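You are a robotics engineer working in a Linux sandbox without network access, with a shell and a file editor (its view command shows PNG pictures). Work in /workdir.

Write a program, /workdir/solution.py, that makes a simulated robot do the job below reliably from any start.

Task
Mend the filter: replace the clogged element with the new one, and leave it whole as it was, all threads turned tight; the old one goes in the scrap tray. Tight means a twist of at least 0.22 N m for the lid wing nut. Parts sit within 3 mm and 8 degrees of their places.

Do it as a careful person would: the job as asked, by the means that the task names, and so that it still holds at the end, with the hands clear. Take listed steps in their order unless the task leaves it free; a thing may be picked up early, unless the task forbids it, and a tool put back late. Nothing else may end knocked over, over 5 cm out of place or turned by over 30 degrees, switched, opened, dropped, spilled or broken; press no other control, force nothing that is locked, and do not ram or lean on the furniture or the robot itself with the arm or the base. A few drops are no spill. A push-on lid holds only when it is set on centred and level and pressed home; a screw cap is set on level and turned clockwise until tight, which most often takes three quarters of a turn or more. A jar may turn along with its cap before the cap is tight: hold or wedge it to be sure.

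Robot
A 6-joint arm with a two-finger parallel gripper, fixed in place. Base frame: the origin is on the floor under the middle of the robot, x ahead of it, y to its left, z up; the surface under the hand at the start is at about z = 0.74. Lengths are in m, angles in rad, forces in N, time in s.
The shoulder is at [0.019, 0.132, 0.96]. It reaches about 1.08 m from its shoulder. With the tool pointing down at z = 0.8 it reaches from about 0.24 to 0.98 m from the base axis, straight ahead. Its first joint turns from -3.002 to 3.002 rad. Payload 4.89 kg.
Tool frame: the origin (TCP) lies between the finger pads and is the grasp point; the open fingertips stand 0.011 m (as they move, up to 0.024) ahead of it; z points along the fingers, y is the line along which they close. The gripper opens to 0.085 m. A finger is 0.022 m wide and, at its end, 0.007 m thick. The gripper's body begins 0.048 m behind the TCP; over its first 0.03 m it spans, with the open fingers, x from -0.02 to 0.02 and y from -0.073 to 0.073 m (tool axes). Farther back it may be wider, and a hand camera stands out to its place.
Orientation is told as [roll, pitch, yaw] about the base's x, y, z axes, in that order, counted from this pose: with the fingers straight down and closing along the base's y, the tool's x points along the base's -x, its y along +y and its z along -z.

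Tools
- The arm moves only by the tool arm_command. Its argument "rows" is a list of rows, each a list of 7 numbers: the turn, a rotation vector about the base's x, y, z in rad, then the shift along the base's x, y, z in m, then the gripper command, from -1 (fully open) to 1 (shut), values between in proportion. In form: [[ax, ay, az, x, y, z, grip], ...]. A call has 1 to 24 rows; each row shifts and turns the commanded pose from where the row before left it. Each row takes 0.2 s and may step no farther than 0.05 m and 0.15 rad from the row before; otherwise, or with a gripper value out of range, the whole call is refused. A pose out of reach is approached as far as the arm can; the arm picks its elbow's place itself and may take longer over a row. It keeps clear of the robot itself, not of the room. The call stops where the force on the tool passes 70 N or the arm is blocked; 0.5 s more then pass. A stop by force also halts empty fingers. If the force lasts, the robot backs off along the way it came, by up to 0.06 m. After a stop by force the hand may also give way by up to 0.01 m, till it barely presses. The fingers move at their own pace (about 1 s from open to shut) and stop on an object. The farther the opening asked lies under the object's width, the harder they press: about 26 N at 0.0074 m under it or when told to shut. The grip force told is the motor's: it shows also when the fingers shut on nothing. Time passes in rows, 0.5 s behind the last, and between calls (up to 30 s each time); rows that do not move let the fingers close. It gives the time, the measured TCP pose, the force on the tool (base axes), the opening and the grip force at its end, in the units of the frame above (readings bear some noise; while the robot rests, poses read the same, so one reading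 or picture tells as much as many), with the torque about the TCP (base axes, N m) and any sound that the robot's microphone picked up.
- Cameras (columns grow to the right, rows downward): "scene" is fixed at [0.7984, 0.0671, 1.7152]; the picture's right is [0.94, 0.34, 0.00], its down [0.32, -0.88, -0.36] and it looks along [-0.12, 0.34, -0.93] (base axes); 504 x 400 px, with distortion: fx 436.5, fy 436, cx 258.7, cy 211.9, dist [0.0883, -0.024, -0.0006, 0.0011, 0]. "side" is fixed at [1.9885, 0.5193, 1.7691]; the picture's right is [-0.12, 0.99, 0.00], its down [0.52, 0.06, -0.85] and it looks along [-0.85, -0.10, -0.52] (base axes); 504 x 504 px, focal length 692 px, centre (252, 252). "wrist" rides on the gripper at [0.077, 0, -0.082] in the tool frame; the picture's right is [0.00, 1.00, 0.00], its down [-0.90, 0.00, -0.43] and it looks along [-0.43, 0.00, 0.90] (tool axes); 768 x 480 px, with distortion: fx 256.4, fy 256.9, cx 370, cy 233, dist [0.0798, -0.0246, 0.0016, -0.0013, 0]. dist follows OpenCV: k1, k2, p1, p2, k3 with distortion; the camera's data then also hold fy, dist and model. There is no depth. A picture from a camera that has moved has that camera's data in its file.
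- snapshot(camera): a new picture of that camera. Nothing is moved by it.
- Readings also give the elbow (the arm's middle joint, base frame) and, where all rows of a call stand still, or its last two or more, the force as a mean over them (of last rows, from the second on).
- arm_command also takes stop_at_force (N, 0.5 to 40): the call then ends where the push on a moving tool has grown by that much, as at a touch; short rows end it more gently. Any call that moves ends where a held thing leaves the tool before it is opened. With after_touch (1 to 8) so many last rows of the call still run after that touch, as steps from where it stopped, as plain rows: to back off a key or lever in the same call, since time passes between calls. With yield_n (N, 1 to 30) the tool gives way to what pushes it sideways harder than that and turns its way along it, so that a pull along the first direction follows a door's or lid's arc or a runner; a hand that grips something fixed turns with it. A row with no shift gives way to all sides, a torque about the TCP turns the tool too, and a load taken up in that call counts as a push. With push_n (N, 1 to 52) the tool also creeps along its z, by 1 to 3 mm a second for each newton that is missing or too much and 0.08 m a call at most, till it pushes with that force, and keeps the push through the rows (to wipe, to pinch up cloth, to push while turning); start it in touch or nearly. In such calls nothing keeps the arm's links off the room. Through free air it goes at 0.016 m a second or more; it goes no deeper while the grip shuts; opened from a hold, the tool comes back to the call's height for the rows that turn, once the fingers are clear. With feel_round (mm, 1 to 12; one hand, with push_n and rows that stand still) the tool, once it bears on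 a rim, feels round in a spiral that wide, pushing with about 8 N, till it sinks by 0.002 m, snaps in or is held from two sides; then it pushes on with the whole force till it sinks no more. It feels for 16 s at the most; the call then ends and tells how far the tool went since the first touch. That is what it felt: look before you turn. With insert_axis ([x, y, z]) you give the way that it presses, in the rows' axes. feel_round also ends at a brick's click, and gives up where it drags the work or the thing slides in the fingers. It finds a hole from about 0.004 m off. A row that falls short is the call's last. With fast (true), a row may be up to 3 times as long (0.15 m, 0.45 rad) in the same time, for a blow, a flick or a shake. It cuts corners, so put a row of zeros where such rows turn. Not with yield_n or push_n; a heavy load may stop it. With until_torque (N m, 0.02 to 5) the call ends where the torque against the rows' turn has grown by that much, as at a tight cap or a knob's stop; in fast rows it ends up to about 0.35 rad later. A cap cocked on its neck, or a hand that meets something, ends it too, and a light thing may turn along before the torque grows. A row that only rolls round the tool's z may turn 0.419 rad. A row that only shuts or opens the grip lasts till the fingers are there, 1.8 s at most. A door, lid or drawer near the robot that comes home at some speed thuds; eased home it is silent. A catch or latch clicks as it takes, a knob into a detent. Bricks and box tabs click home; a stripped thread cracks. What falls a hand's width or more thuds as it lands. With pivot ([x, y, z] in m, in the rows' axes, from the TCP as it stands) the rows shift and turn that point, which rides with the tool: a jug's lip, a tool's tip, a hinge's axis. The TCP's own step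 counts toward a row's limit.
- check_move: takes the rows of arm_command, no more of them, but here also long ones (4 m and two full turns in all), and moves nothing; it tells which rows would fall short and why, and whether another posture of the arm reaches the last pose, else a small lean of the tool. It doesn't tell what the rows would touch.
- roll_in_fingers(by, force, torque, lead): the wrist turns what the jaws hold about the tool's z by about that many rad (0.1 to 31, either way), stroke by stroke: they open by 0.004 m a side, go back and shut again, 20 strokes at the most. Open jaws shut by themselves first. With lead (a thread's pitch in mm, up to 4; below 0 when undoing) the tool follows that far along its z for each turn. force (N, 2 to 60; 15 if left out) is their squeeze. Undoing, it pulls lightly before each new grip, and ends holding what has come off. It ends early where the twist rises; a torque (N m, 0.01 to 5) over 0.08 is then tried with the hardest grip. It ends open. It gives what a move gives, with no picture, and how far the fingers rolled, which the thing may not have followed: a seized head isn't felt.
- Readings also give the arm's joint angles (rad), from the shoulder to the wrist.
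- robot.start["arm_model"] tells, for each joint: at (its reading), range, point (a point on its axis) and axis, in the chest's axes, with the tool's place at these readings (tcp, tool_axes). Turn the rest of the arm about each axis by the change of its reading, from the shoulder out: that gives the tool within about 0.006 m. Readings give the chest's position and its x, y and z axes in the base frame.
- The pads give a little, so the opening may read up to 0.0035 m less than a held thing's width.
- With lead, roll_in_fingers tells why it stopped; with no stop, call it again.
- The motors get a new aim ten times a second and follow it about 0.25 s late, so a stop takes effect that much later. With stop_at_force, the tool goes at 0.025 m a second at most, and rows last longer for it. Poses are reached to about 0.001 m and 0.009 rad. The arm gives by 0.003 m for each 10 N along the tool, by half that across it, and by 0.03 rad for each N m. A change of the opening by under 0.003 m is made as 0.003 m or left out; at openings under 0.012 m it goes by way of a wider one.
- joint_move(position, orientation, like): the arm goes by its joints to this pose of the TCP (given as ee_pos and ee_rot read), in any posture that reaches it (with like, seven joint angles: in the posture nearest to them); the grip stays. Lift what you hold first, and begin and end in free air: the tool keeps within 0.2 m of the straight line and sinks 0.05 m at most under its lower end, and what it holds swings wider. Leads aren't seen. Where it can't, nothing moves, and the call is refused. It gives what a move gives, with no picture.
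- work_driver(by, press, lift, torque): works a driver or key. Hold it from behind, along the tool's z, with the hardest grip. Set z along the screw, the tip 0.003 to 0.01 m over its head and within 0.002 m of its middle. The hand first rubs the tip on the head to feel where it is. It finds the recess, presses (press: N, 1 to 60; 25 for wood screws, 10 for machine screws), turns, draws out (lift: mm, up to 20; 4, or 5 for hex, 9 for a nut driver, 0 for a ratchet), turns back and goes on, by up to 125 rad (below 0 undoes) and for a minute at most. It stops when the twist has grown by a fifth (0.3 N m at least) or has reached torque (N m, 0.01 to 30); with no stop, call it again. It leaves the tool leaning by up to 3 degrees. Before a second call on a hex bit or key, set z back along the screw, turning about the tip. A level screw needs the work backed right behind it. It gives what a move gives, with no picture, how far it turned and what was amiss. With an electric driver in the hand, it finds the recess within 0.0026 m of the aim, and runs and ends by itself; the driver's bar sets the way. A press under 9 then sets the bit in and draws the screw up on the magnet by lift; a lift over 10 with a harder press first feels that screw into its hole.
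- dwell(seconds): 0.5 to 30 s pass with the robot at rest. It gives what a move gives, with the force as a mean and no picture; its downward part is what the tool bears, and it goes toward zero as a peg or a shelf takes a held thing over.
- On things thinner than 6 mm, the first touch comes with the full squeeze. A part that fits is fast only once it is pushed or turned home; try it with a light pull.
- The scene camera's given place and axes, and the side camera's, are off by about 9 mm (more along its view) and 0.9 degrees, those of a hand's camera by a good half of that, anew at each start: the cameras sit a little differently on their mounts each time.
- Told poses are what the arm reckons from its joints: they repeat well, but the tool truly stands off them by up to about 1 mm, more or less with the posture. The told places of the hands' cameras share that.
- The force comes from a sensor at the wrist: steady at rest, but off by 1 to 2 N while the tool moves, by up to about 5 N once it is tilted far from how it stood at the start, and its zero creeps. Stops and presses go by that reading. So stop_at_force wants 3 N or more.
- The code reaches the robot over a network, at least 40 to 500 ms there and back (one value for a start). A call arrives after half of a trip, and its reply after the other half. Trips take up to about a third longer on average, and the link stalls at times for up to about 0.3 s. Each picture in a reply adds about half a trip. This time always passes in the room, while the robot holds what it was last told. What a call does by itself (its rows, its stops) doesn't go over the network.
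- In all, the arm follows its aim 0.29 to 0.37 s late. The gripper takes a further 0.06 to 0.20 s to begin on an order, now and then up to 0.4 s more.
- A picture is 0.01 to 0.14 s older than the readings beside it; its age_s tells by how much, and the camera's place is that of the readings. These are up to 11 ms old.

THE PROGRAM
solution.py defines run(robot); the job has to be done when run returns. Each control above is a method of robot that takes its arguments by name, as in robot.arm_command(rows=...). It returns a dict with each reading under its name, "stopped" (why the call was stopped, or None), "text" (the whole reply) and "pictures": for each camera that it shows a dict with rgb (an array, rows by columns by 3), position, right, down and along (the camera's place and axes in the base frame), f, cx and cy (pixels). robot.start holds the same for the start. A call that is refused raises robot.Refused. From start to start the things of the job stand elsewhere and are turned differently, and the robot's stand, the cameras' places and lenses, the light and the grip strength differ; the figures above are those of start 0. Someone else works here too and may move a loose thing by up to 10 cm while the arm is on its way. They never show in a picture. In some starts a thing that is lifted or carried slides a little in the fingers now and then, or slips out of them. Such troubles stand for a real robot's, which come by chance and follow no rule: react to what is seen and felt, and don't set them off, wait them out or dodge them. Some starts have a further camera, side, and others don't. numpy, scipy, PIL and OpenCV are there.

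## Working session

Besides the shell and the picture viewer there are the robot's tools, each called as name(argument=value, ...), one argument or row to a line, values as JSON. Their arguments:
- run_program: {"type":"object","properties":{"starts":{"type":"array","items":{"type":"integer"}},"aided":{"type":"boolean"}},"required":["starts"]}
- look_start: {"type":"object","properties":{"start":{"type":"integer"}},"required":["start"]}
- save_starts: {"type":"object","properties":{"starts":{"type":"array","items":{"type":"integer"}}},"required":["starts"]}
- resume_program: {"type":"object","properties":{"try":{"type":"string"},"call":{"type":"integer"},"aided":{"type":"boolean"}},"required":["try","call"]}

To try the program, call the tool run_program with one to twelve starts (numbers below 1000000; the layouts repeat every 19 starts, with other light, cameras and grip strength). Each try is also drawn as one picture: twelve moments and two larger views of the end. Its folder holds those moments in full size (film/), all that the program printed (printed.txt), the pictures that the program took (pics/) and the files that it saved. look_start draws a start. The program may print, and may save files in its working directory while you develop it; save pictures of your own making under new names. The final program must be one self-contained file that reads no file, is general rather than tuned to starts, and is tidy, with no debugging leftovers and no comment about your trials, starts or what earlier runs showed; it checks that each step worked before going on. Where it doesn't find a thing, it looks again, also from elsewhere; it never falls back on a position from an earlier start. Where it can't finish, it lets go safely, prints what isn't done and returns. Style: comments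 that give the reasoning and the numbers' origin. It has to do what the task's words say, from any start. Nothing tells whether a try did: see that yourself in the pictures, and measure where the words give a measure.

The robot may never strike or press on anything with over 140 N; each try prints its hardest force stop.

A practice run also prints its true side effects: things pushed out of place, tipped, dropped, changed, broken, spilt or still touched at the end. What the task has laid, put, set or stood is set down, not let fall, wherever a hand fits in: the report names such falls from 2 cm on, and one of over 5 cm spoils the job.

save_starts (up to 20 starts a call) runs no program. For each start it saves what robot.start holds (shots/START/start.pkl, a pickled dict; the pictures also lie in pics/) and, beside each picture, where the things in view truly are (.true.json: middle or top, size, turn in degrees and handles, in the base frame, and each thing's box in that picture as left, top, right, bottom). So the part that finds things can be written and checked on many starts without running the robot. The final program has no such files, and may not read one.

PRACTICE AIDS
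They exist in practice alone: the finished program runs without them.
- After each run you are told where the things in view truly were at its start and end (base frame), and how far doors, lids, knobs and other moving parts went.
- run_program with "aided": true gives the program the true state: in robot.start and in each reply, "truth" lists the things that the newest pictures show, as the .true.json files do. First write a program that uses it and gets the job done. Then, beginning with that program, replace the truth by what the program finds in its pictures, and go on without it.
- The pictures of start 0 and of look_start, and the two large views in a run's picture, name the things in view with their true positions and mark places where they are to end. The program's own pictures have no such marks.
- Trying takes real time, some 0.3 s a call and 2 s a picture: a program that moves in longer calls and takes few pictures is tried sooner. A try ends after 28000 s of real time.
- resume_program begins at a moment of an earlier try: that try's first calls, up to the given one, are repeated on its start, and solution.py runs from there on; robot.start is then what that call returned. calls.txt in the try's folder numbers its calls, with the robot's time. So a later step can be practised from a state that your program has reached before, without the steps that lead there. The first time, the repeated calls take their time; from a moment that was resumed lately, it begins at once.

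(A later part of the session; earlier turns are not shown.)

run_program(
  starts=[3055,3001,3032,3059,3038,2020],
  aided=true,
)

```text
start 3055: the program ran to its end; ended at 268 s after 114 calls; force stops 0; side effects: none; picture: runs/033_start3055/film.png
truly, at the start (base frame, m): new element middle [0.672, 0.448, 0.796], turned 65.0 degrees; filter lid middle [0.588, 0.291, 0.869], turned 45.0 degrees; lid wing nut middle [0.547, 0.25, 0.886], turned 45.0 degrees; lid wing nut middle [0.629, 0.332, 0.886], turned 45.0 degrees; scrap top [0.574, 0.079, 0.744], turned 45.0 degrees; scrap tray middle [0.574, 0.079, 0.757], turned 45.0 degrees
truly, at the end (base frame, m): new element middle [0.672, 0.448, 0.796], turned 65.0 degrees; filter lid middle [0.588, 0.291, 0.869], turned 45.0 degrees; lid wing nut middle [0.547, 0.25, 0.886], turned 45.0 degrees; lid wing nut middle [0.629, 0.332, 0.886], turned 45.0 degrees; scrap top [0.574, 0.079, 0.744], turned 45.0 degrees; return filter leaflet middle [0.431, 0.479, 0.873], turned 46.0 degrees; filter housing middle [0.586, 0.294, 0.815], turned 45.0 degrees
Stopped, because the arm fell short of a pose. Not done: finding the parts; taking off the first wing nut; taking off the second wing nut; taking off the lid; taking off the spring; putting the clogged element in the scrap tray; fitting the new element; fitting the spring; fitting the lid; tightening the first wing nut; tightening the second wing nut.
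The hand could not be cleared: the arm fell short of a pose.

start 3001: the program ran to its end; ended at 773 s after 412 calls; force stops 0; side effects: none; picture: runs/033_start3001/film.png
truly, at the start (base frame, m): new element middle [0.791, 0.33, 0.796], turned -136.0 degrees; filter lid middle [0.624, 0.256, 0.869], turned 45.0 degrees; lid wing nut middle [0.583, 0.215, 0.886], turned 45.0 degrees; lid wing nut middle [0.665, 0.297, 0.886], turned 45.0 degrees; scrap top [0.61, 0.044, 0.744], turned 45.0 degrees; filter housing middle [0.622, 0.258, 0.815], turned 45.0 degrees; scrap tray middle [0.61, 0.044, 0.757], turned 45.0 degrees; return filter leaflet middle [0.465, 0.479, 0.873], turned 63.0 degrees
truly, at the end (base frame, m): new element middle [0.623, 0.256, 0.808], turned -135.0 degrees; filter lid middle [0.623, 0.255, 0.869], turned 44.0 degrees; lid wing nut middle [0.582, 0.215, 0.886], turned 41.0 degrees; lid wing nut middle [0.665, 0.296, 0.886], turned 38.0 degrees; clogged element middle [0.609, 0.043, 0.8], turned 14.0 degrees; scrap top [0.61, 0.044, 0.744], turned 45.0 degrees; filter housing middle [0.621, 0.258, 0.815], turned 44.0 degrees; scrap tray middle [0.61, 0.044, 0.757], turned 45.0 degrees; return filter leaflet middle [0.465, 0.479, 0.873], turned 63.0 degrees
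The filter is mended.

start 3032: the program ran to its end; ended at 829 s after 426 calls; force stops 0; side effects: none; picture: runs/033_start3032/film.png
truly, at the start (base frame, m): new element middle [0.852, 0.268, 0.796], turned 72.0 degrees; filter lid middle [0.624, 0.256, 0.869], turned 45.0 degrees; lid wing nut middle [0.583, 0.215, 0.886], turned 45.0 degrees; lid wing nut middle [0.665, 0.297, 0.886], turned 45.0 degrees; scrap top [0.61, 0.044, 0.744], turned 45.0 degrees; return filter leaflet middle [0.446, 0.41, 0.873], turned 56.0 degrees
truly, at the end (base frame, m): new element middle [0.623, 0.257, 0.808], turned 94.0 degrees; filter lid middle [0.623, 0.257, 0.869], turned 45.0 degrees; lid wing nut middle [0.583, 0.215, 0.886], turned 47.0 degrees; lid wing nut middle [0.664, 0.298, 0.886], turned 45.0 degrees; clogged element middle [0.61, 0.043, 0.8], turned -1.0 degrees; scrap top [0.61, 0.044, 0.744], turned 45.0 degrees; filter housing middle [0.621, 0.259, 0.815], turned 46.0 degrees; return filter leaflet middle [0.446, 0.41, 0.873], turned 56.0 degrees; scrap tray middle [0.61, 0.044, 0.757], turned 45.0 degrees
The filter is mended.

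start 3059: the program ran to its end; ended at 846 s after 416 calls; force stops 0; side effects: none; picture: runs/033_start3059/film.png
truly, at the start (base frame, m): new element middle [0.791, 0.475, 0.796], turned 159.0 degrees; filter lid middle [0.588, 0.433, 0.869], turned 45.0 degrees; lid wing nut middle [0.547, 0.392, 0.886], turned 45.0 degrees; lid wing nut middle [0.629, 0.474, 0.886], turned 45.0 degrees; scrap top [0.574, 0.221, 0.744], turned 45.0 degrees; scrap tray middle [0.574, 0.221, 0.757], turned 45.0 degrees
truly, at the end (base frame, m): new element middle [0.588, 0.433, 0.808], turned 163.0 degrees; filter lid middle [0.588, 0.433, 0.869], turned 45.0 degrees; lid wing nut middle [0.547, 0.392, 0.886], turned -2.0 degrees; lid wing nut middle [0.63, 0.474, 0.886], turned 175.0 degrees; clogged element middle [0.574, 0.221, 0.8], turned 30.0 degrees; scrap top [0.574, 0.221, 0.744], turned 45.0 degrees; filter housing middle [0.586, 0.435, 0.815], turned 45.0 degrees; scrap tray middle [0.574, 0.221, 0.757], turned 45.0 degrees; return filter leaflet middle [0.41, 0.643, 0.873], turned 52.0 degrees
The filter is mended.

start 3038: the program ran to its end; ended at 834 s after 411 calls; force stops 0; side effects: none; picture: runs/033_start3038/film.png
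truly, at the start (base frame, m): new element middle [0.527, 0.408, 0.796], turned -26.0 degrees; filter lid middle [0.624, 0.327, 0.869], turned 45.0 degrees; lid wing nut middle [0.583, 0.286, 0.886], turned 45.0 degrees; lid wing nut middle [0.665, 0.368, 0.886], turned 45.0 degrees; scrap top [0.61, 0.115, 0.744], turned 45.0 degrees; return filter leaflet middle [0.38, 0.507, 0.873], turned 41.0 degrees
truly, at the end (base frame, m): new element middle [0.623, 0.328, 0.808], turned -41.0 degrees; filter lid middle [0.624, 0.326, 0.869], turned 45.0 degrees; lid wing nut middle [0.583, 0.286, 0.886], turned 46.0 degrees; lid wing nut middle [0.665, 0.367, 0.886], turned 42.0 degrees; clogged element middle [0.61, 0.114, 0.8], turned 30.0 degrees; scrap top [0.61, 0.115, 0.744], turned 45.0 degrees; filter housing middle [0.622, 0.329, 0.815], turned 44.0 degrees; scrap tray middle [0.61, 0.115, 0.757], turned 45.0 degrees; return filter leaflet middle [0.38, 0.507, 0.873], turned 41.0 degrees
The filter is mended.

start 2020: the program ran to its end; ended at 1435 s after 680 calls; force stops 0; side effects: none; picture: runs/033_start2020/film.png
truly, at the start (base frame, m): new element middle [0.69, 0.247, 0.796], turned 44.0 degrees; filter lid middle [0.588, 0.291, 0.869], turned 45.0 degrees; lid wing nut middle [0.547, 0.25, 0.886], turned 45.0 degrees; lid wing nut middle [0.629, 0.332, 0.886], turned 45.0 degrees; scrap top [0.574, 0.079, 0.744], turned 45.0 degrees
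truly, at the end (base frame, m): new element middle [0.589, 0.286, 0.808], turned 23.0 degrees; filter lid middle [0.587, 0.286, 0.869], turned 42.0 degrees; lid wing nut middle [0.544, 0.247, 0.886], turned 37.0 degrees; lid wing nut middle [0.631, 0.325, 0.886], turned 48.0 degrees; clogged element middle [0.575, 0.079, 0.8], turned 30.0 degrees; scrap top [0.574, 0.079, 0.744], turned 45.0 degrees; filter housing middle [0.585, 0.288, 0.815], turned 42.0 degrees; return filter leaflet middle [0.509, 0.489, 0.873], turned 51.0 degrees; scrap tray middle [0.574, 0.079, 0.757], turned 45.0 degrees
The filter is mended.
```

```bash
cd /workdir && grep -v '^ *[0-9]* *[0-9]* *\. ' runs/033_start3055/log.txt | cut -c1-220; tail -12 runs/033_start3055/log.txt | cut -c1-330; ls runs/033_start3055/pics | head -60
```

```text
  0    0  > survey
 27   52   track wing nut 3 pic 10 s 0.53 c 0.00 moved [ 0.  -0.   0.1] 0.2 err [-0.   1.   0.5] yaw 0.3 tilt 0
 27   52   track wing nut 3 pic 10 s 0.46 c 0.00 moved [ 0.  -0.   0.2] 0.5 err [0.1 0.8 0.5] yaw 0.6 tilt 0
 27   52   candidates  scrap tray [] cpu 1.4
 27   52   > find scrap tray
 33   72    candidates  scrap tray [] cpu 0.3
 33   72    candidates PROPPED scrap tray [] cpu 0.2
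 40   89    candidates  scrap tray [] cpu 0.2
 40   89    candidates PROPPED scrap tray [] cpu 0.1
 47  106    candidates  scrap tray [] cpu 0.2
 47  106    candidates PROPPED scrap tray [] cpu 0.1
 54  123    candidates  scrap tray [] cpu 0.3
 54  123    candidates PROPPED scrap tray [] cpu 0.2
 61  140    candidates  scrap tray [] cpu 0.3
 61  140    candidates PROPPED scrap tray [] cpu 0.2
 68  158    candidates  scrap tray [] cpu 1.1
 68  158    candidates PROPPED scrap tray [] cpu 6.3
 75  182    candidates  scrap tray [] cpu 0.2
 75  182    candidates PROPPED scrap tray [] cpu 0.1
 82  199    candidates  scrap tray [] cpu 0.2
 82  199    candidates PROPPED scrap tray [] cpu 0.1
 89  216    candidates  scrap tray [] cpu 0.2
 89  216    candidates PROPPED scrap tray [] cpu 0.1
 96  232    candidates  scrap tray [] cpu 0.2
 96  232    candidates PROPPED scrap tray [] cpu 0.1
106  253    candidates  scrap tray [] cpu 0.2
106  253    candidates PROPPED scrap tray [] cpu 0.1
108  261    !! Setback the arm fell short of a pose
108  261  > recover
108  261   > withdraw
109  262    !! Setback the arm fell short of a pose
109  262  > recover
109  262   > withdraw
110  264    !! Setback the arm fell short of a pose
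110  264  > recover
110  264   > withdraw
111  264    !! Setback the arm fell short of a pose
111  264  > recover
111  264   > withdraw
112  266    !! Setback the arm fell short of a pose
112  266  > recover
112  266   > withdraw
113  266    !! Setback the arm fell short of a pose
113  266  > leave
113  266   > withdraw
114  268    !! Setback the arm fell short of a pose
111  264  > recover
111  264   > withdraw
112  266      . 3 d [ 0.  0. 30.] r 0.00  -> [ 243.4  314.7 1030.3] w 85.1 F [ 0.3  0.3 -0.1] Mz 0.01 q6 1.76 out of reach, approached as far as the arm can: row 1 (row 1: the arm would meet the robot's body; short by 0.015 m and 0.0 rad)
112  266    !! Setback the arm fell short of a pose
112  266  > recover
112  266   > withdraw
113  266      . 3 d [ 0.  0. 30.] r 0.00  -> [ 243.4  314.7 1030.4] w 85.1 F [ 0.5  0.4 -0.2] Mz 0.00 q6 1.76 out of reach, approached as far as the arm can: row 1 (row 1: the arm would meet the robot's body; short by 0.015 m and 0.0 rad)
113  266    !! Setback the arm fell short of a pose
113  266  > leave
113  266   > withdraw
114  268      . 3 d [ 0.  0. 30.] r 0.00  -> [ 243.3  314.7 1030.4] w 85.1 F [ 0.5  0.4 -0.1] Mz 0.01 q6 1.76 out of reach, approached as far as the arm can: row 1 (row 1: the arm would meet the robot's body; short by 0.015 m and 0.0 rad)
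114  268    !! Setback the arm fell short of a pose
000_scene.json
000_scene.png
000_side.json
000_side.png
000_wrist.json
000_wrist.png
004_wrist.json
004_wrist.png
007_wrist.json
007_wrist.png
011_wrist.json
011_wrist.png
015_wrist.json
015_wrist.png
018_wrist.json
018_wrist.png
021_wrist.json
021_wrist.png
025_wrist.json
025_wrist.png
029_wrist.json
029_wrist.png
032_wrist.json
032_wrist.png
034_wrist.json
034_wrist.png
037_wrist.json
037_wrist.png
039_wrist.json
039_wrist.png
042_wrist.json
042_wrist.png
046_wrist.json
046_wrist.png
049_wrist.json
049_wrist.png
051_wrist.json
051_wrist.png
055_wrist.json
055_wrist.png
058_wrist.json
058_wrist.png
060_wrist.json
060_wrist.png
064_wrist.json
064_wrist.png
067_wrist.json
067_wrist.png
069_wrist.json
069_wrist.png
073_wrist.json
073_wrist.png
075_wrist.json
075_wrist.png
078_wrist.json
078_wrist.png
082_wrist.json
082_wrist.png
084_wrist.json
084_wrist.png
```

View /workdir/runs/033_start3055/film.png

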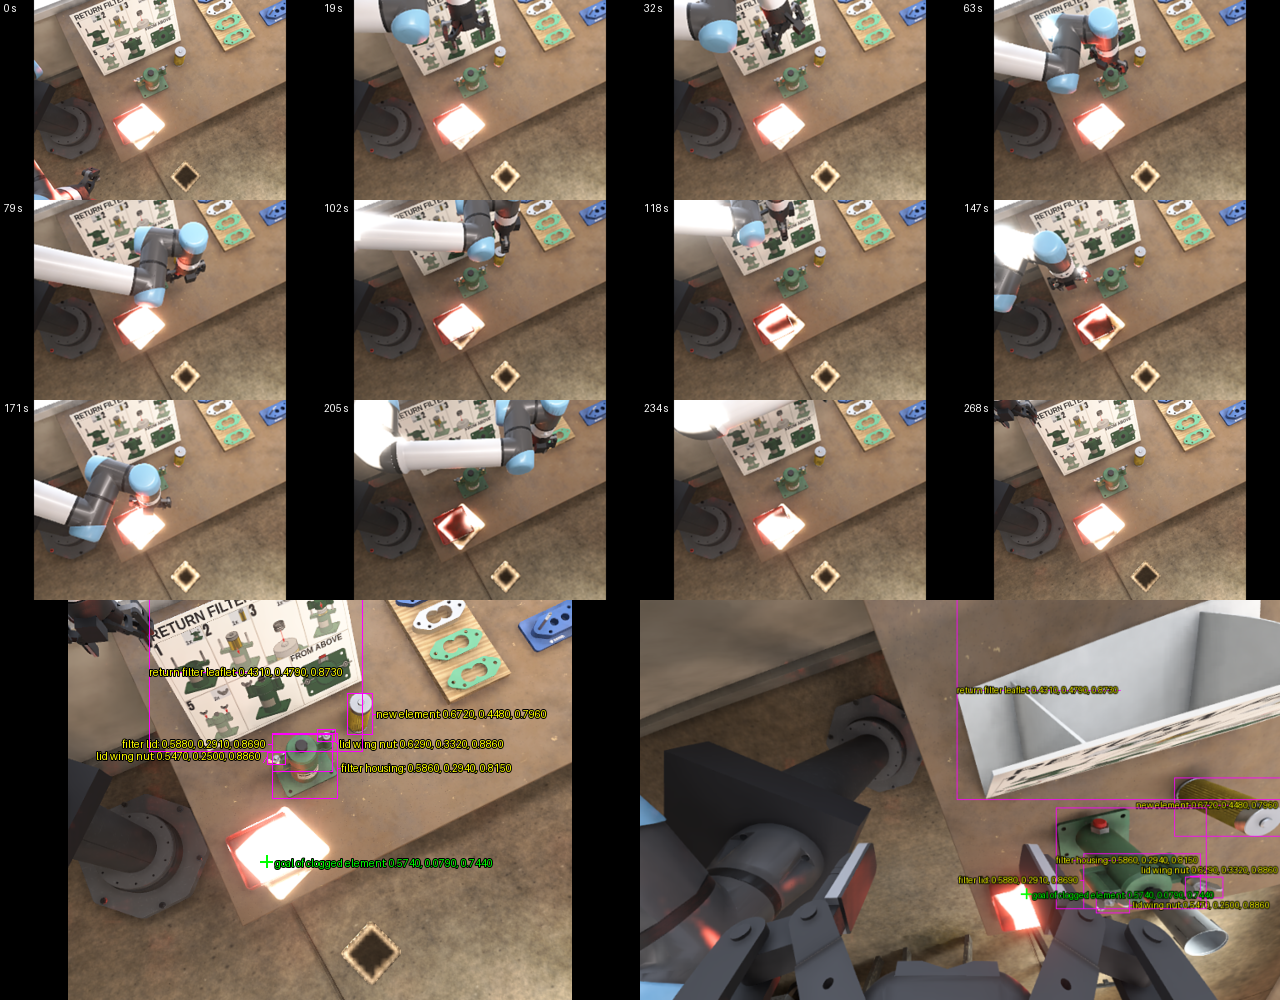

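```bash
cd /workdir && cat src/i_handler.py
```

```text
# ----------------------------------------------------------------------------- handling parts

FLATTEST = np.radians(65)     # the hand's greatest lean near the bench: beyond it the wrist touches


class Grip(NamedTuple):
    tool: np.ndarray    # the tool's pose in the part's frame
    width: float
    opening: float      # of the fingers on the way in and out
    exact: bool         # whether it keeps the part as it is, or may jostle it
    working: bool       # whether the part can be fitted with it
    raising: bool       # whether it can be stood up with it


PLAYS = (20 * MM, 0), (9 * MM, 0.6)     # how much wider than the part the fingers open, and the cost of that


def lift_for(part, T, width, opening):
    """How far a leaning hand at T has to be raised for its fingers to clear what the part rests on."""
    return max(0, part.floor + 0.8 * MM - lowest(placed(T, fingers(width) + fingers(opening))))


def exact_grips(part):
    """The ways to take a part by its holds as it stands or lies, each with its cost."""
    kind = part.kind
    for hold, spin in itertools.product(kind.holds, np.arange(0, 2 * PI, kind.period or PI / 12)):
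        width = hold.width * MM
        for pitch, (play, cost) in itertools.product(np.radians(hold.pitches), PLAYS):
            G = (pose(turn=spin * Z) @ pose(np.array(hold.at) * MM, hold.turn) @ pose(turn=pitch * Y) @ DOWN
                 @ pose((hold.depth * MM - tip_reach(width)) * Z))
            T, opening = part.T @ G, min(width + play, 0.085)
            if -T[2, 2] > np.cos(0.7) and (lift := lift_for(part, T, width, opening)) < 5 * MM:
                working, raising = hold is kind.holds[0] and pitch == 0, abs(pitch) - kind.rock < FLATTEST
                cost += 0 if working else 1.5 + 1.5 * pitch ** 2 + 2 * abs(T[2, 1]) + 100 * lift
                yield cost, Grip(inverse(part.T) @ shifted(T, lift * Z), width, opening, True, working, raising)


def rough_grips(part, aside):
    """Grips across a part from all sides, so far beside its middle; good only for moving it into the open."""
    outline = skin(placed(part.T, part.kind.shape), 8 * MM)
    leans = [0 * X] + [lean * (np.cos(a) * X + np.sin(a) * Y) for lean in (0.25, 0.5, 0.75)
                       for a in np.arange(0, 2 * PI, PI / 8)]
    for lean, yaw, (play, cost) in itertools.product(leans, np.arange(0, 2 * PI, PI / 8), PLAYS):
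        T = tool_pose(part.middle, yaw, lean)
        across = (outline - part.middle) @ T[:3, 1]
        width, opening = np.ptp(across), np.ptp(across) + play
        if opening < 0.085:
            T = T @ pose((aside, across.max() - width / 2, 8 * MM - tip_reach(width)))
            T = shifted(T, lift_for(part, T, width, opening) * Z)
            # Both fingertips have to come below the part's middle.
            if max(lowest([finger]) for finger in placed(T, fingers(width)[::2])) < part.middle[2] - 2 * MM:
                cost += 2 * length(lean) + 3 * abs(T[2, 1])
                yield cost, Grip(inverse(part.T) @ T, width, opening, False, False, False)


def apart(A, B):
    """How far two poses differ; a turn counts as the way it moves a point 30 mm out."""
    return length(A[:3, 3] - B[:3, 3]) + 30 * MM * length(turn_between(A, B))


class Handler:
    """Finds parts, takes them and puts them down, keeping the hand and the arm clear of the rest."""
    ROOM = 12 * MM      # kept on the way from place to place
    HOVER = 55 * MM     # from this far off, a held part goes in under guard

    def __init__(self, robot):
        self.arm, self.scene = Arm(robot), Scene()
        self.bench = None
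        self.held = self.grip = None
        self.vouched = set()    # parts that were searched for and proved to be in their places

    # ------------------------------------------------------------------------- planning

    def load_spheres(self):
        return spheres_of(placed(self.held.local, self.held.kind.shape), 8 * MM, 0) if self.held else np.zeros((0, 4))

    def route(self, goal):
        """The lowest clear way to a tool pose, as three legs: up, across and down. None if there is none."""
        arm, solids = self.arm, self.scene.solids()
        (target,), (reached,) = arm.linkage.solve([goal])
        roll = (target - arm.joints) @ (1, 0, 0, 0, 0, -1)
        spheres = np.vstack([hand_spheres(max(arm.width, arm.opening)), self.load_spheres()])

        def room(poses, first, last):
            joints, fine = arm.linkage.solve(poses, np.linspace(first, last, len(poses)), spare=0.03)
            swept = np.vstack([moved_spheres(poses, spheres), arm.linkage.spheres(joints)])
            over_bench = (swept[:, 2] - swept[:, 3]).min() - self.scene.z
            return min(gaps(solids, swept).min(), over_bench) if fine.all() else -1

        if not reached or room([goal], target, target) < 1 * MM:
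            return None
        # Where the way begins or ends close to something, it must at least come no closer.
        needs = [min(self.ROOM, room([T], q, q) - 1 * MM) for T, q in ((arm.T, arm.joints), (goal, target))]
        # Far out the arm can't rise much. Then the way across slopes, or else the other two legs slant inward.
        for slant in (0, 0.3, 1):
            A, B = arm.T, goal
            for z in np.arange(max(A[2, 3], B[2, 3]), self.scene.z + 0.55, 0.02):
                higher = [shifted(T, (Z - slant * unit(T[:3, 3] * (1, 1, 0))) * (z - T[2, 3])) for T in (A, B)]
                _, fine = arm.linkage.solve(higher, np.array([arm.joints, target]), spare=0.1)
                A, B = np.where(fine[:, None, None], higher, (A, B))
                if (room(line(A, B, 15 * MM, roll), arm.joints, target) >= self.ROOM
                        and room(line(arm.T, A, 15 * MM), arm.joints, arm.joints) >= needs[0]
                        and room(line(B, goal, 15 * MM), target, target) >= needs[1]):
                    return line(arm.T, A, BRISK), line(A, B, BRISK, roll), line(B, goal, BRISK)
        return None

    def travel(self, goals):
        """Goes to the first of the goals to which there is a way."""
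        legs = next(filter(None, map(self.route, goals)), None)
        if not legs:
            raise Setback('there is no clear way for the arm')
        for leg in legs:
            # One call for each leg, since the arm cuts the corners within a call.
            if apart(leg[0], leg[-1]) > 1 * MM or len(leg) > 2:
                self.arm.follow(leg)

    def choose(self, options, spheres, solids, wrist=None):
        """Of (cost, result, tool poses) options, the total cost and result of the best that the arm can do.

        spheres gives the hand's spheres for a result. wrist is the wanted angle of the last joint.
        Costs are on the scale of crowding, where 1 stands for one thing all but touched.
        """
        linkage, best = self.arm.linkage, (np.inf, None)
        if not options:
            return best
        poses = np.array([option[2] for option in options])
        joints, reached = (x.reshape(poses.shape[:2] + x.shape[1:]) for x in linkage.solve(poses.reshape(-1, 4, 4)))
        turn = abs(joints[:, 0, 5] - (self.arm.joints[5] / 2 if wrist is None else wrist))
        stretch = np.maximum(0.9 - joints[:, 0, 2], 0)
        costs = np.array([option[0] for option in options]) + turn * (0.02 if wrist is None else 0.3) + 2 * stretch
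        for i in np.argsort(costs):
            if reached[i].all() and costs[i] < best[0]:
                swept = np.vstack([moved_spheres(poses[i], spheres(options[i][1])), linkage.spheres(joints[i])])
                cost = costs[i] + crowding(solids, swept)
                if cost < best[0] and (swept[:, 2] - swept[:, 3]).min() > self.scene.z - 1 * MM:
                    best = cost, options[i][1]
        return best

    def choose_grip(self, part, grips, wrist=None, blocked=()):
        """The best of the grips, or None. blocked are tool poses on the way to which the hand met something."""
        options = [(cost + 2 * sum(apart(part.T @ grip.tool, T) < 5 * MM for T in blocked), grip,
                    [backed(part.T @ grip.tool, by) for by in (0, 20 * MM, 50 * MM)]) for cost, grip in grips]
        return self.choose(options, lambda grip: hand_spheres(grip.opening), self.scene.solids(), wrist)[1]

    def choose_spin(self, T, spins, solids, load, wrist=None):
        """The best way round for the held part to stand at T, with room to let go, as a cost and a pose."""
        spheres, options = np.vstack([hand_spheres(self.grip.opening), load]), []
        for spin in spins:
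            spun = turned(T, spin * Z, self.held.kind.middle(T))
            tool = self.over(spun, 0)
            options.append((0, spun, [tool, shifted(tool, self.HOVER * Z), backed(tool, 0.06)]))
        return self.choose(options, lambda _: spheres, solids, wrist)

    def choose_spot(self, barred):
        """Where on the bench to put the held part: close by, well inland, and with room round it.

        It is stood up if the grip allows that, or else laid where the next grip will allow it. If it was
        found leaning on something, there may be no such place; then it is left to settle anywhere.
        """
        part, bench = self.held, self.bench
        solids, load, probe = self.scene.solids() + barred, self.load_spheres(), Part(part.kind)
        as_held = shifted(part.T, -np.r_[part.middle[:2], part.floor])
        ways = [(np.eye(4), not self.grip.working)] * int(self.grip.raising) + [(as_held, True), (as_held, False)]
        spots = bench.grid[::8, ::8].reshape(-1, 3)
        size = (part.kind.radius + part.kind.foot) / 2
        room = np.minimum(bench.at(bench.room, spots) + 0.01, distance(solids, spots + 0.02 * Z)) - size
        inland = bench.at(bench.inland, spots) - part.kind.radius
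        costs = (2 * length((spots - part.middle)[:, :2])
                 + 25 * np.maximum(0.04 - room, 0) + 20 * np.maximum(0.06 - inland, 0))
        order = [i for i in np.argsort(costs) if min(room[i], inland[i]) > 5 * MM]
        for rest, regrip in ways:
            choices, barren = [], []
            for i in order:
                if len(choices) > 20 or any(cost < costs[i] for cost, _ in choices):
                    break
                if any(length(spots[i] - other) < 0.035 for other in barren):
                    continue
                cost, T = self.choose_spin(shifted(rest, spots[i]), np.arange(0, 2 * PI, PI / 8), solids, load)
                if T is not None and regrip:
                    probe.put(T)
                    better = [(c, grip) for c, grip in exact_grips(probe)
                              if (grip.working if upright(T) else grip.raising)]
                    T = T if self.choose_grip(probe, better) else None
                if T is None:
                    barren.append(spots[i])
                else:
                    choices.append((cost + costs[i], T))
            if choices:
                return min(choices, key=lambda choice: choice[0])[1]
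        raise Unfinished(f'there is no room for the {part.kind.name} on the bench')

    # ------------------------------------------------------------------------- looking

    def look(self):
        """A picture. If it shows that the held part has slid in the fingers, that is noted."""
        view, part = self.arm.look(), self.held
        if part:
            # The pads leave it free to slide along the tool's x and z and to turn about y and z.
            T, slack = part.T, (3 * MM, 0.5 * MM, 3 * MM, 0.01, 0.08, 0.1)
            for reach in (10, 6):
                T, support = fit_edges(part.kind.shape, T, [view], [], slack, self.arm.T[:3, :3], reach)
            # One picture only tells motion across the line of sight, and that to about 2 mm (four pixels).
            before, after = (carry(U, skin(part.kind.shape, 0.02)) for U in (part.T, T))
            if length(np.cross(after - before, unit(before - view.eye))).mean() > 2.5 * MM and support > 0.4:
                part.put(T, self.arm)
                self.grip = self.grip._replace(tool=inverse(part.local), working=False)
            view.hand += placed(part.T, part.kind.shape)
        return view

    def vantages(self, point, height, turn, pitch=0.0):
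        """Tool poses over a point, and then ever farther from that. turn counts from the arm's heading."""
        hanging = self.held.local[2, 3] if self.held else 0
        offsets = itertools.product((0, 0.04, 0.08, 0.14, 0.22), (0, 0.05, 0.1, 0.18, 0.3, 0.45))
        for up, back in sorted(offsets, key=sum):
            at = np.r_[point[:2] - back * unit(point[:2]), self.scene.z + height + up + hanging]
            yaw = self.arm.linkage.solve([tool_pose(at, heading(at))])[0][0, 0] + turn
            yield pose(at, yaw * Z) @ pose(turn=pitch * Y) @ DOWN

    def look_from(self, point, height, turn, pitch=0.0):
        self.travel(self.vantages(point, height, turn, pitch))
        return self.look()

    def confirm(self, part, views):
        """Whether a part is where it was thought to be. If not, its pose is new and the hand may have moved."""
        before = part.T
        if part.on and not self.confirm(part.on, views):
            return False
        if part.kind.faint and not upright(before) and self.scene.colour(part, before, views[-1]) > 0.4:
            return True
        if self.scene.track(part, views):
            return apart(before, part.T) < 5 * MM
        if part not in self.vouched:
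            self.find(part, self.scene.dazzled(part, views[-1]))
            return False
        return True

    def places(self, part, centre):
        """Where near centre a part may have come to rest, as (centre, radius, height).

        The radius takes in the 0.1 m by which someone may move it, and the roll of one that fell.
        """
        return [(centre, 0.17, self.scene.z)]

    def seats(self, part):
        """Seats into which a part may have fallen, as (pose, what that is on)."""
        return []

    def sightings(self, part, centre):
        """Looks round a place from three sides, and yields (pose, what it is on) for the part.

        The surest come first, and those in which it leans on something only after all others.
        """
        scene, bench = self.scene, self.bench
        views = [self.look_from(centre, 0.21, turn) for turn in (-2, 0, 2)]
        for propped in (False, True):
            # Beside the bench there are shadows and fittings enough to resemble a part in some pose.
            loose = [(T, None) for T in scene.candidates(part, views, self.places(part, centre), propped)
                     if not propped or bench.at(bench.inland, T[:3, 3]) > 0]
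            found = []
            for T, on in ([] if propped else self.seats(part)) + loose[:3]:
                scene.add(part, T, on)
                found.append((*scene.measure(part, views, ALL_SPINS if on and not part.kind.keyed else None), on))
                scene.drop(part)
            yield from [(T, on) for T, sureness, on in sorted(found, key=lambda f: -f[1]) if sureness][:3]

    def find(self, part, dazzled=False):
        """Looks for a part round the place where it was last known, and then in wider rings.

        If it turns out not to have moved, it is vouched for: one poor view of it doesn't count again.
        So is one whose place lies in glare, if it is nowhere else near by; touch will then tell.
        """
        scene, before, was_on, last = self.scene, part.T, part.on, part.middle
        rings = [last + r * np.array([np.cos(a), np.sin(a), 0])
                 for r, n in ((0.17, 6), (0.36, 10)) for a in np.arange(n) * 2 * PI / n]
        scene.drop(part)
        self.vouched.discard(part)
        for centre in [last] + [c for c in rings if self.bench.at(self.bench.inland, c) > 0]:
            if not any(map(self.route, self.vantages(centre, 0.21, -2))):
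                continue
            for T, on in self.sightings(part, centre):
                scene.add(part, T, on)
                height = part.middle[2] - scene.z + part.kind.height / 2 + 0.07
                if scene.track(part, [self.look_from(part.middle, height, turn) for turn in (1, -1)]):
                    if length((before - part.T)[:3, 3]) < 4 * MM:
                        self.vouched.add(part)
                    return
                scene.drop(part)
            if dazzled:
                scene.add(part, before, was_on)
                self.vouched.add(part)
                return
        raise Unfinished(f'the {part.kind.name} is nowhere to be seen')

    # ------------------------------------------------------------------------- taking and putting

    def clear_of(self, part):
        """How far back from its grip the hand has its fingertips 10 mm clear of the part."""
        outline = carry(inverse(self.grip.tool), skin(part.kind.shape, 0.02))
        return tip_reach(self.grip.opening) - outline[:, 2].min() + 10 * MM

    def reach(self, part, wrist=None):
        """Brings the open fingers round a part.

        Someone may move it at any moment, so it is looked at from above, from close by and once more
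        when the fingers are round it, and the approach begins afresh if it has moved. For a part that
        is to be turned, wrist is the wanted angle of the last joint.
        """
        arm, blocked = self.arm, []
        for _ in range(8):
            grips = [(cost, grip) for cost, grip in exact_grips(part) if grip.working or wrist is None]
            grip = self.choose_grip(part, grips, wrist, blocked)
            for aside in () if part.on else (0, 5 * MM, -5 * MM):
                grip = grip or self.choose_grip(part, rough_grips(part, aside), None, blocked)
            if grip is None:
                raise Unfinished(f'the hand cannot get at the {part.kind.name} where it is')
            self.grip, arm.opening = grip, grip.opening
            clear = self.clear_of(part)
            self.travel(backed(part.T @ grip.tool, clear + more) for more in (0.05, 0.03, 0.08, 0.01))
            views, hover = [self.look()], arm.T
            if not self.confirm(part, views):
                continue
            if not arm.ease(backed(part.T @ grip.tool, clear), 5):
                views.append(self.look())
                if not (self.confirm(part, views[1:]) and self.confirm(part, views)):
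                    continue
                if not arm.ease(part.T @ grip.tool, 4, creep=8 * MM):
                    if part.on or part in self.vouched or self.scene.colour(part, part.T, self.look()) > 0.2:
                        return
            blocked.append(part.T @ grip.tool)
            arm.go(hover, GUARDED)
            self.find(part.on or part)
        raise Setback(f'the fingers did not get round the {part.kind.name}')

    def squeeze(self, part):
        """Closes the fingers, and checks by their opening that they have the part as planned."""
        arm, grip = self.arm, self.grip
        self.vouched.clear()
        # The pads give, so the opening reads up to 3.5 mm less than the part's width.
        least = grip.width - 4 * MM if grip.exact else 2 * MM
        # A part that twists out of an awkward hold would be wedged against the bench if the fingers shut.
        arm.grip(least - 3 * MM if grip.exact and not grip.working else 0)
        if arm.opening and arm.width > least:
            arm.grip(0)
        if not least < arm.width < grip.width + (2.5 if grip.working else 5) * MM:
            if not part.on:
                self.scene.drop(part)       # it isn't as it was thought to be, and has to be found afresh
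            raise Setback(f'the fingers did not close on the {part.kind.name}')

    def take(self, part):
        """Notes that the gripped part now goes with the hand. The pads have centred it between them."""
        self.scene.drop(part)
        part.put(part.T, self.arm)
        part.local[1, 3] -= (part.local @ self.grip.tool)[1, 3]
        self.held, self.arm.held_width = part, self.arm.width

    def pick(self, part):
        self.reach(part)
        self.squeeze(part)
        clear = shifted(self.arm.T, (part.kind.draw + 0.02) * Z) if part.on else backed(self.arm.T, 0.04)
        self.take(part)
        self.arm.go(clear, GUARDED)

    def fetch(self, part):
        """Takes a part with its working grip. If it lies or is hard to get at, it is first stood elsewhere."""
        for _ in range(6):
            self.pick(part)
            if self.grip.working:
                return
            self.park()
        raise Unfinished(f'the {part.kind.name} could not be stood up and taken squarely')

    def let_go(self, T, on=None):
        """Leaves the held part to rest at the height and tilt of the pose T, draws back, and sees that it stays."""
        part, arm = self.held, self.arm
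        self.scene.add(part, part.kind.levelled(arm.T @ inverse(self.over(T, 0)) @ T, T), on)
        self.held = None
        self.vouched.clear()
        arm.grip(self.grip.opening)
        arm.retreat(self.clear_of(part) + 0.04)
        self.confirm(part, [self.look()])

    def over(self, T, height):
        """The tool's pose that has the held part this high over the pose T.

        Where the hand would lean too far for that, the part is tipped onto the edge of its foot, from
        where it rocks upright. And the fingers, if they reach lower than the part, stay above the bench.
        """
        kind, tool = self.held.kind, T @ inverse(self.held.local)
        if -tool[2, 2] < np.cos(FLATTEST):
            ahead = unit(tool[:3, 2] * (1, 1, 0))
            tool = turned(tool, kind.rock * np.cross(Z, ahead), T[:3, 3] + kind.foot * ahead)
        sunk = self.scene.z - lowest(placed(tool, fingers(self.grip.width) + fingers(self.grip.opening)))
        return shifted(tool, Z * (height + max(sunk, 0)))

    def set_down(self, T):
        """Stands the held part at T. It is let go only if it is felt to bear on something at that height."""
        self.travel([self.over(T, self.HOVER)])
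        self.look()
        touched = self.arm.ease(self.over(T, -6 * MM), 4, creep=16 * MM)
        if touched and self.arm.T[2, 3] < self.over(T, 8 * MM)[2, 3]:
            self.let_go(T)
        else:
            self.arm.go(self.over(T, self.HOVER), GUARDED)
        return self.held is None

    def reserved(self):
        """Solids that stand for room that will be needed later."""
        return []

    def park(self):
        barred = self.reserved()
        for _ in range(4):
            spot = self.choose_spot(barred)
            if self.set_down(spot):
                return
            barred += placed(spot, [cylinder(30, (0, 25))])
        raise Unfinished(f'the {self.held.kind.name} found no footing on the bench')

    def insert(self, guide, seat, wrist=None):
        """Lowers the held part into a seat, given in the guide's frame, until it is felt to be home."""
        arm, part = self.arm, self.held
        spins = np.arange(0, 2 * PI, PI if part.kind.keyed else PI / 12)
        _, T = self.choose_spin(guide.T @ seat, spins, self.scene.solids(), np.zeros((0, 4)), wrist)
        if T is None:
            raise Unfinished(f'the hand has no room to fit the {part.kind.name}')
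        seat, draw = inverse(guide.T) @ T, part.kind.draw
        for _ in range(4):
            self.travel(self.over(guide.T @ seat, draw + more) for more in (0.035, 0.05))
            views = [self.look()]
            if self.confirm(guide, views):
                arm.ease(self.over(guide.T @ seat, draw + 0.012), 4)
                views.append(self.look())
                if self.confirm(guide, views[1:]) and self.confirm(guide, views):
                    break
        else:
            raise Setback(f'the {guide.kind.name} does not keep still')
        if not self.grip.working:
            raise Setback(f'the {part.kind.name} slid in the fingers')
        T = guide.T @ seat
        arm.go(self.over(T, draw + 3 * MM), 2 * CREEP)
        arm.ease(self.over(T, -4 * MM), 4, creep=1)
        near = min(draw / 2, 3.5 * MM)      # a slide too small to be seen may account for 3.5 mm
        if part.T[2, 3] > T[2, 3] + near:
            # It bears on a rim: feel round for the opening, then go on down from there.
            arm.send([STILL] * 3, push_n=6, feel_round=3)
            if part.T[2, 3] > T[2, 3] + near:
                arm.ease(shifted(arm.T, Z * (T[2, 3] - 4 * MM - part.T[2, 3])), 4, creep=1)
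        if abs(part.T[2, 3] - T[2, 3]) > near:
            raise Setback(f'the {part.kind.name} did not go home')
        return T
```

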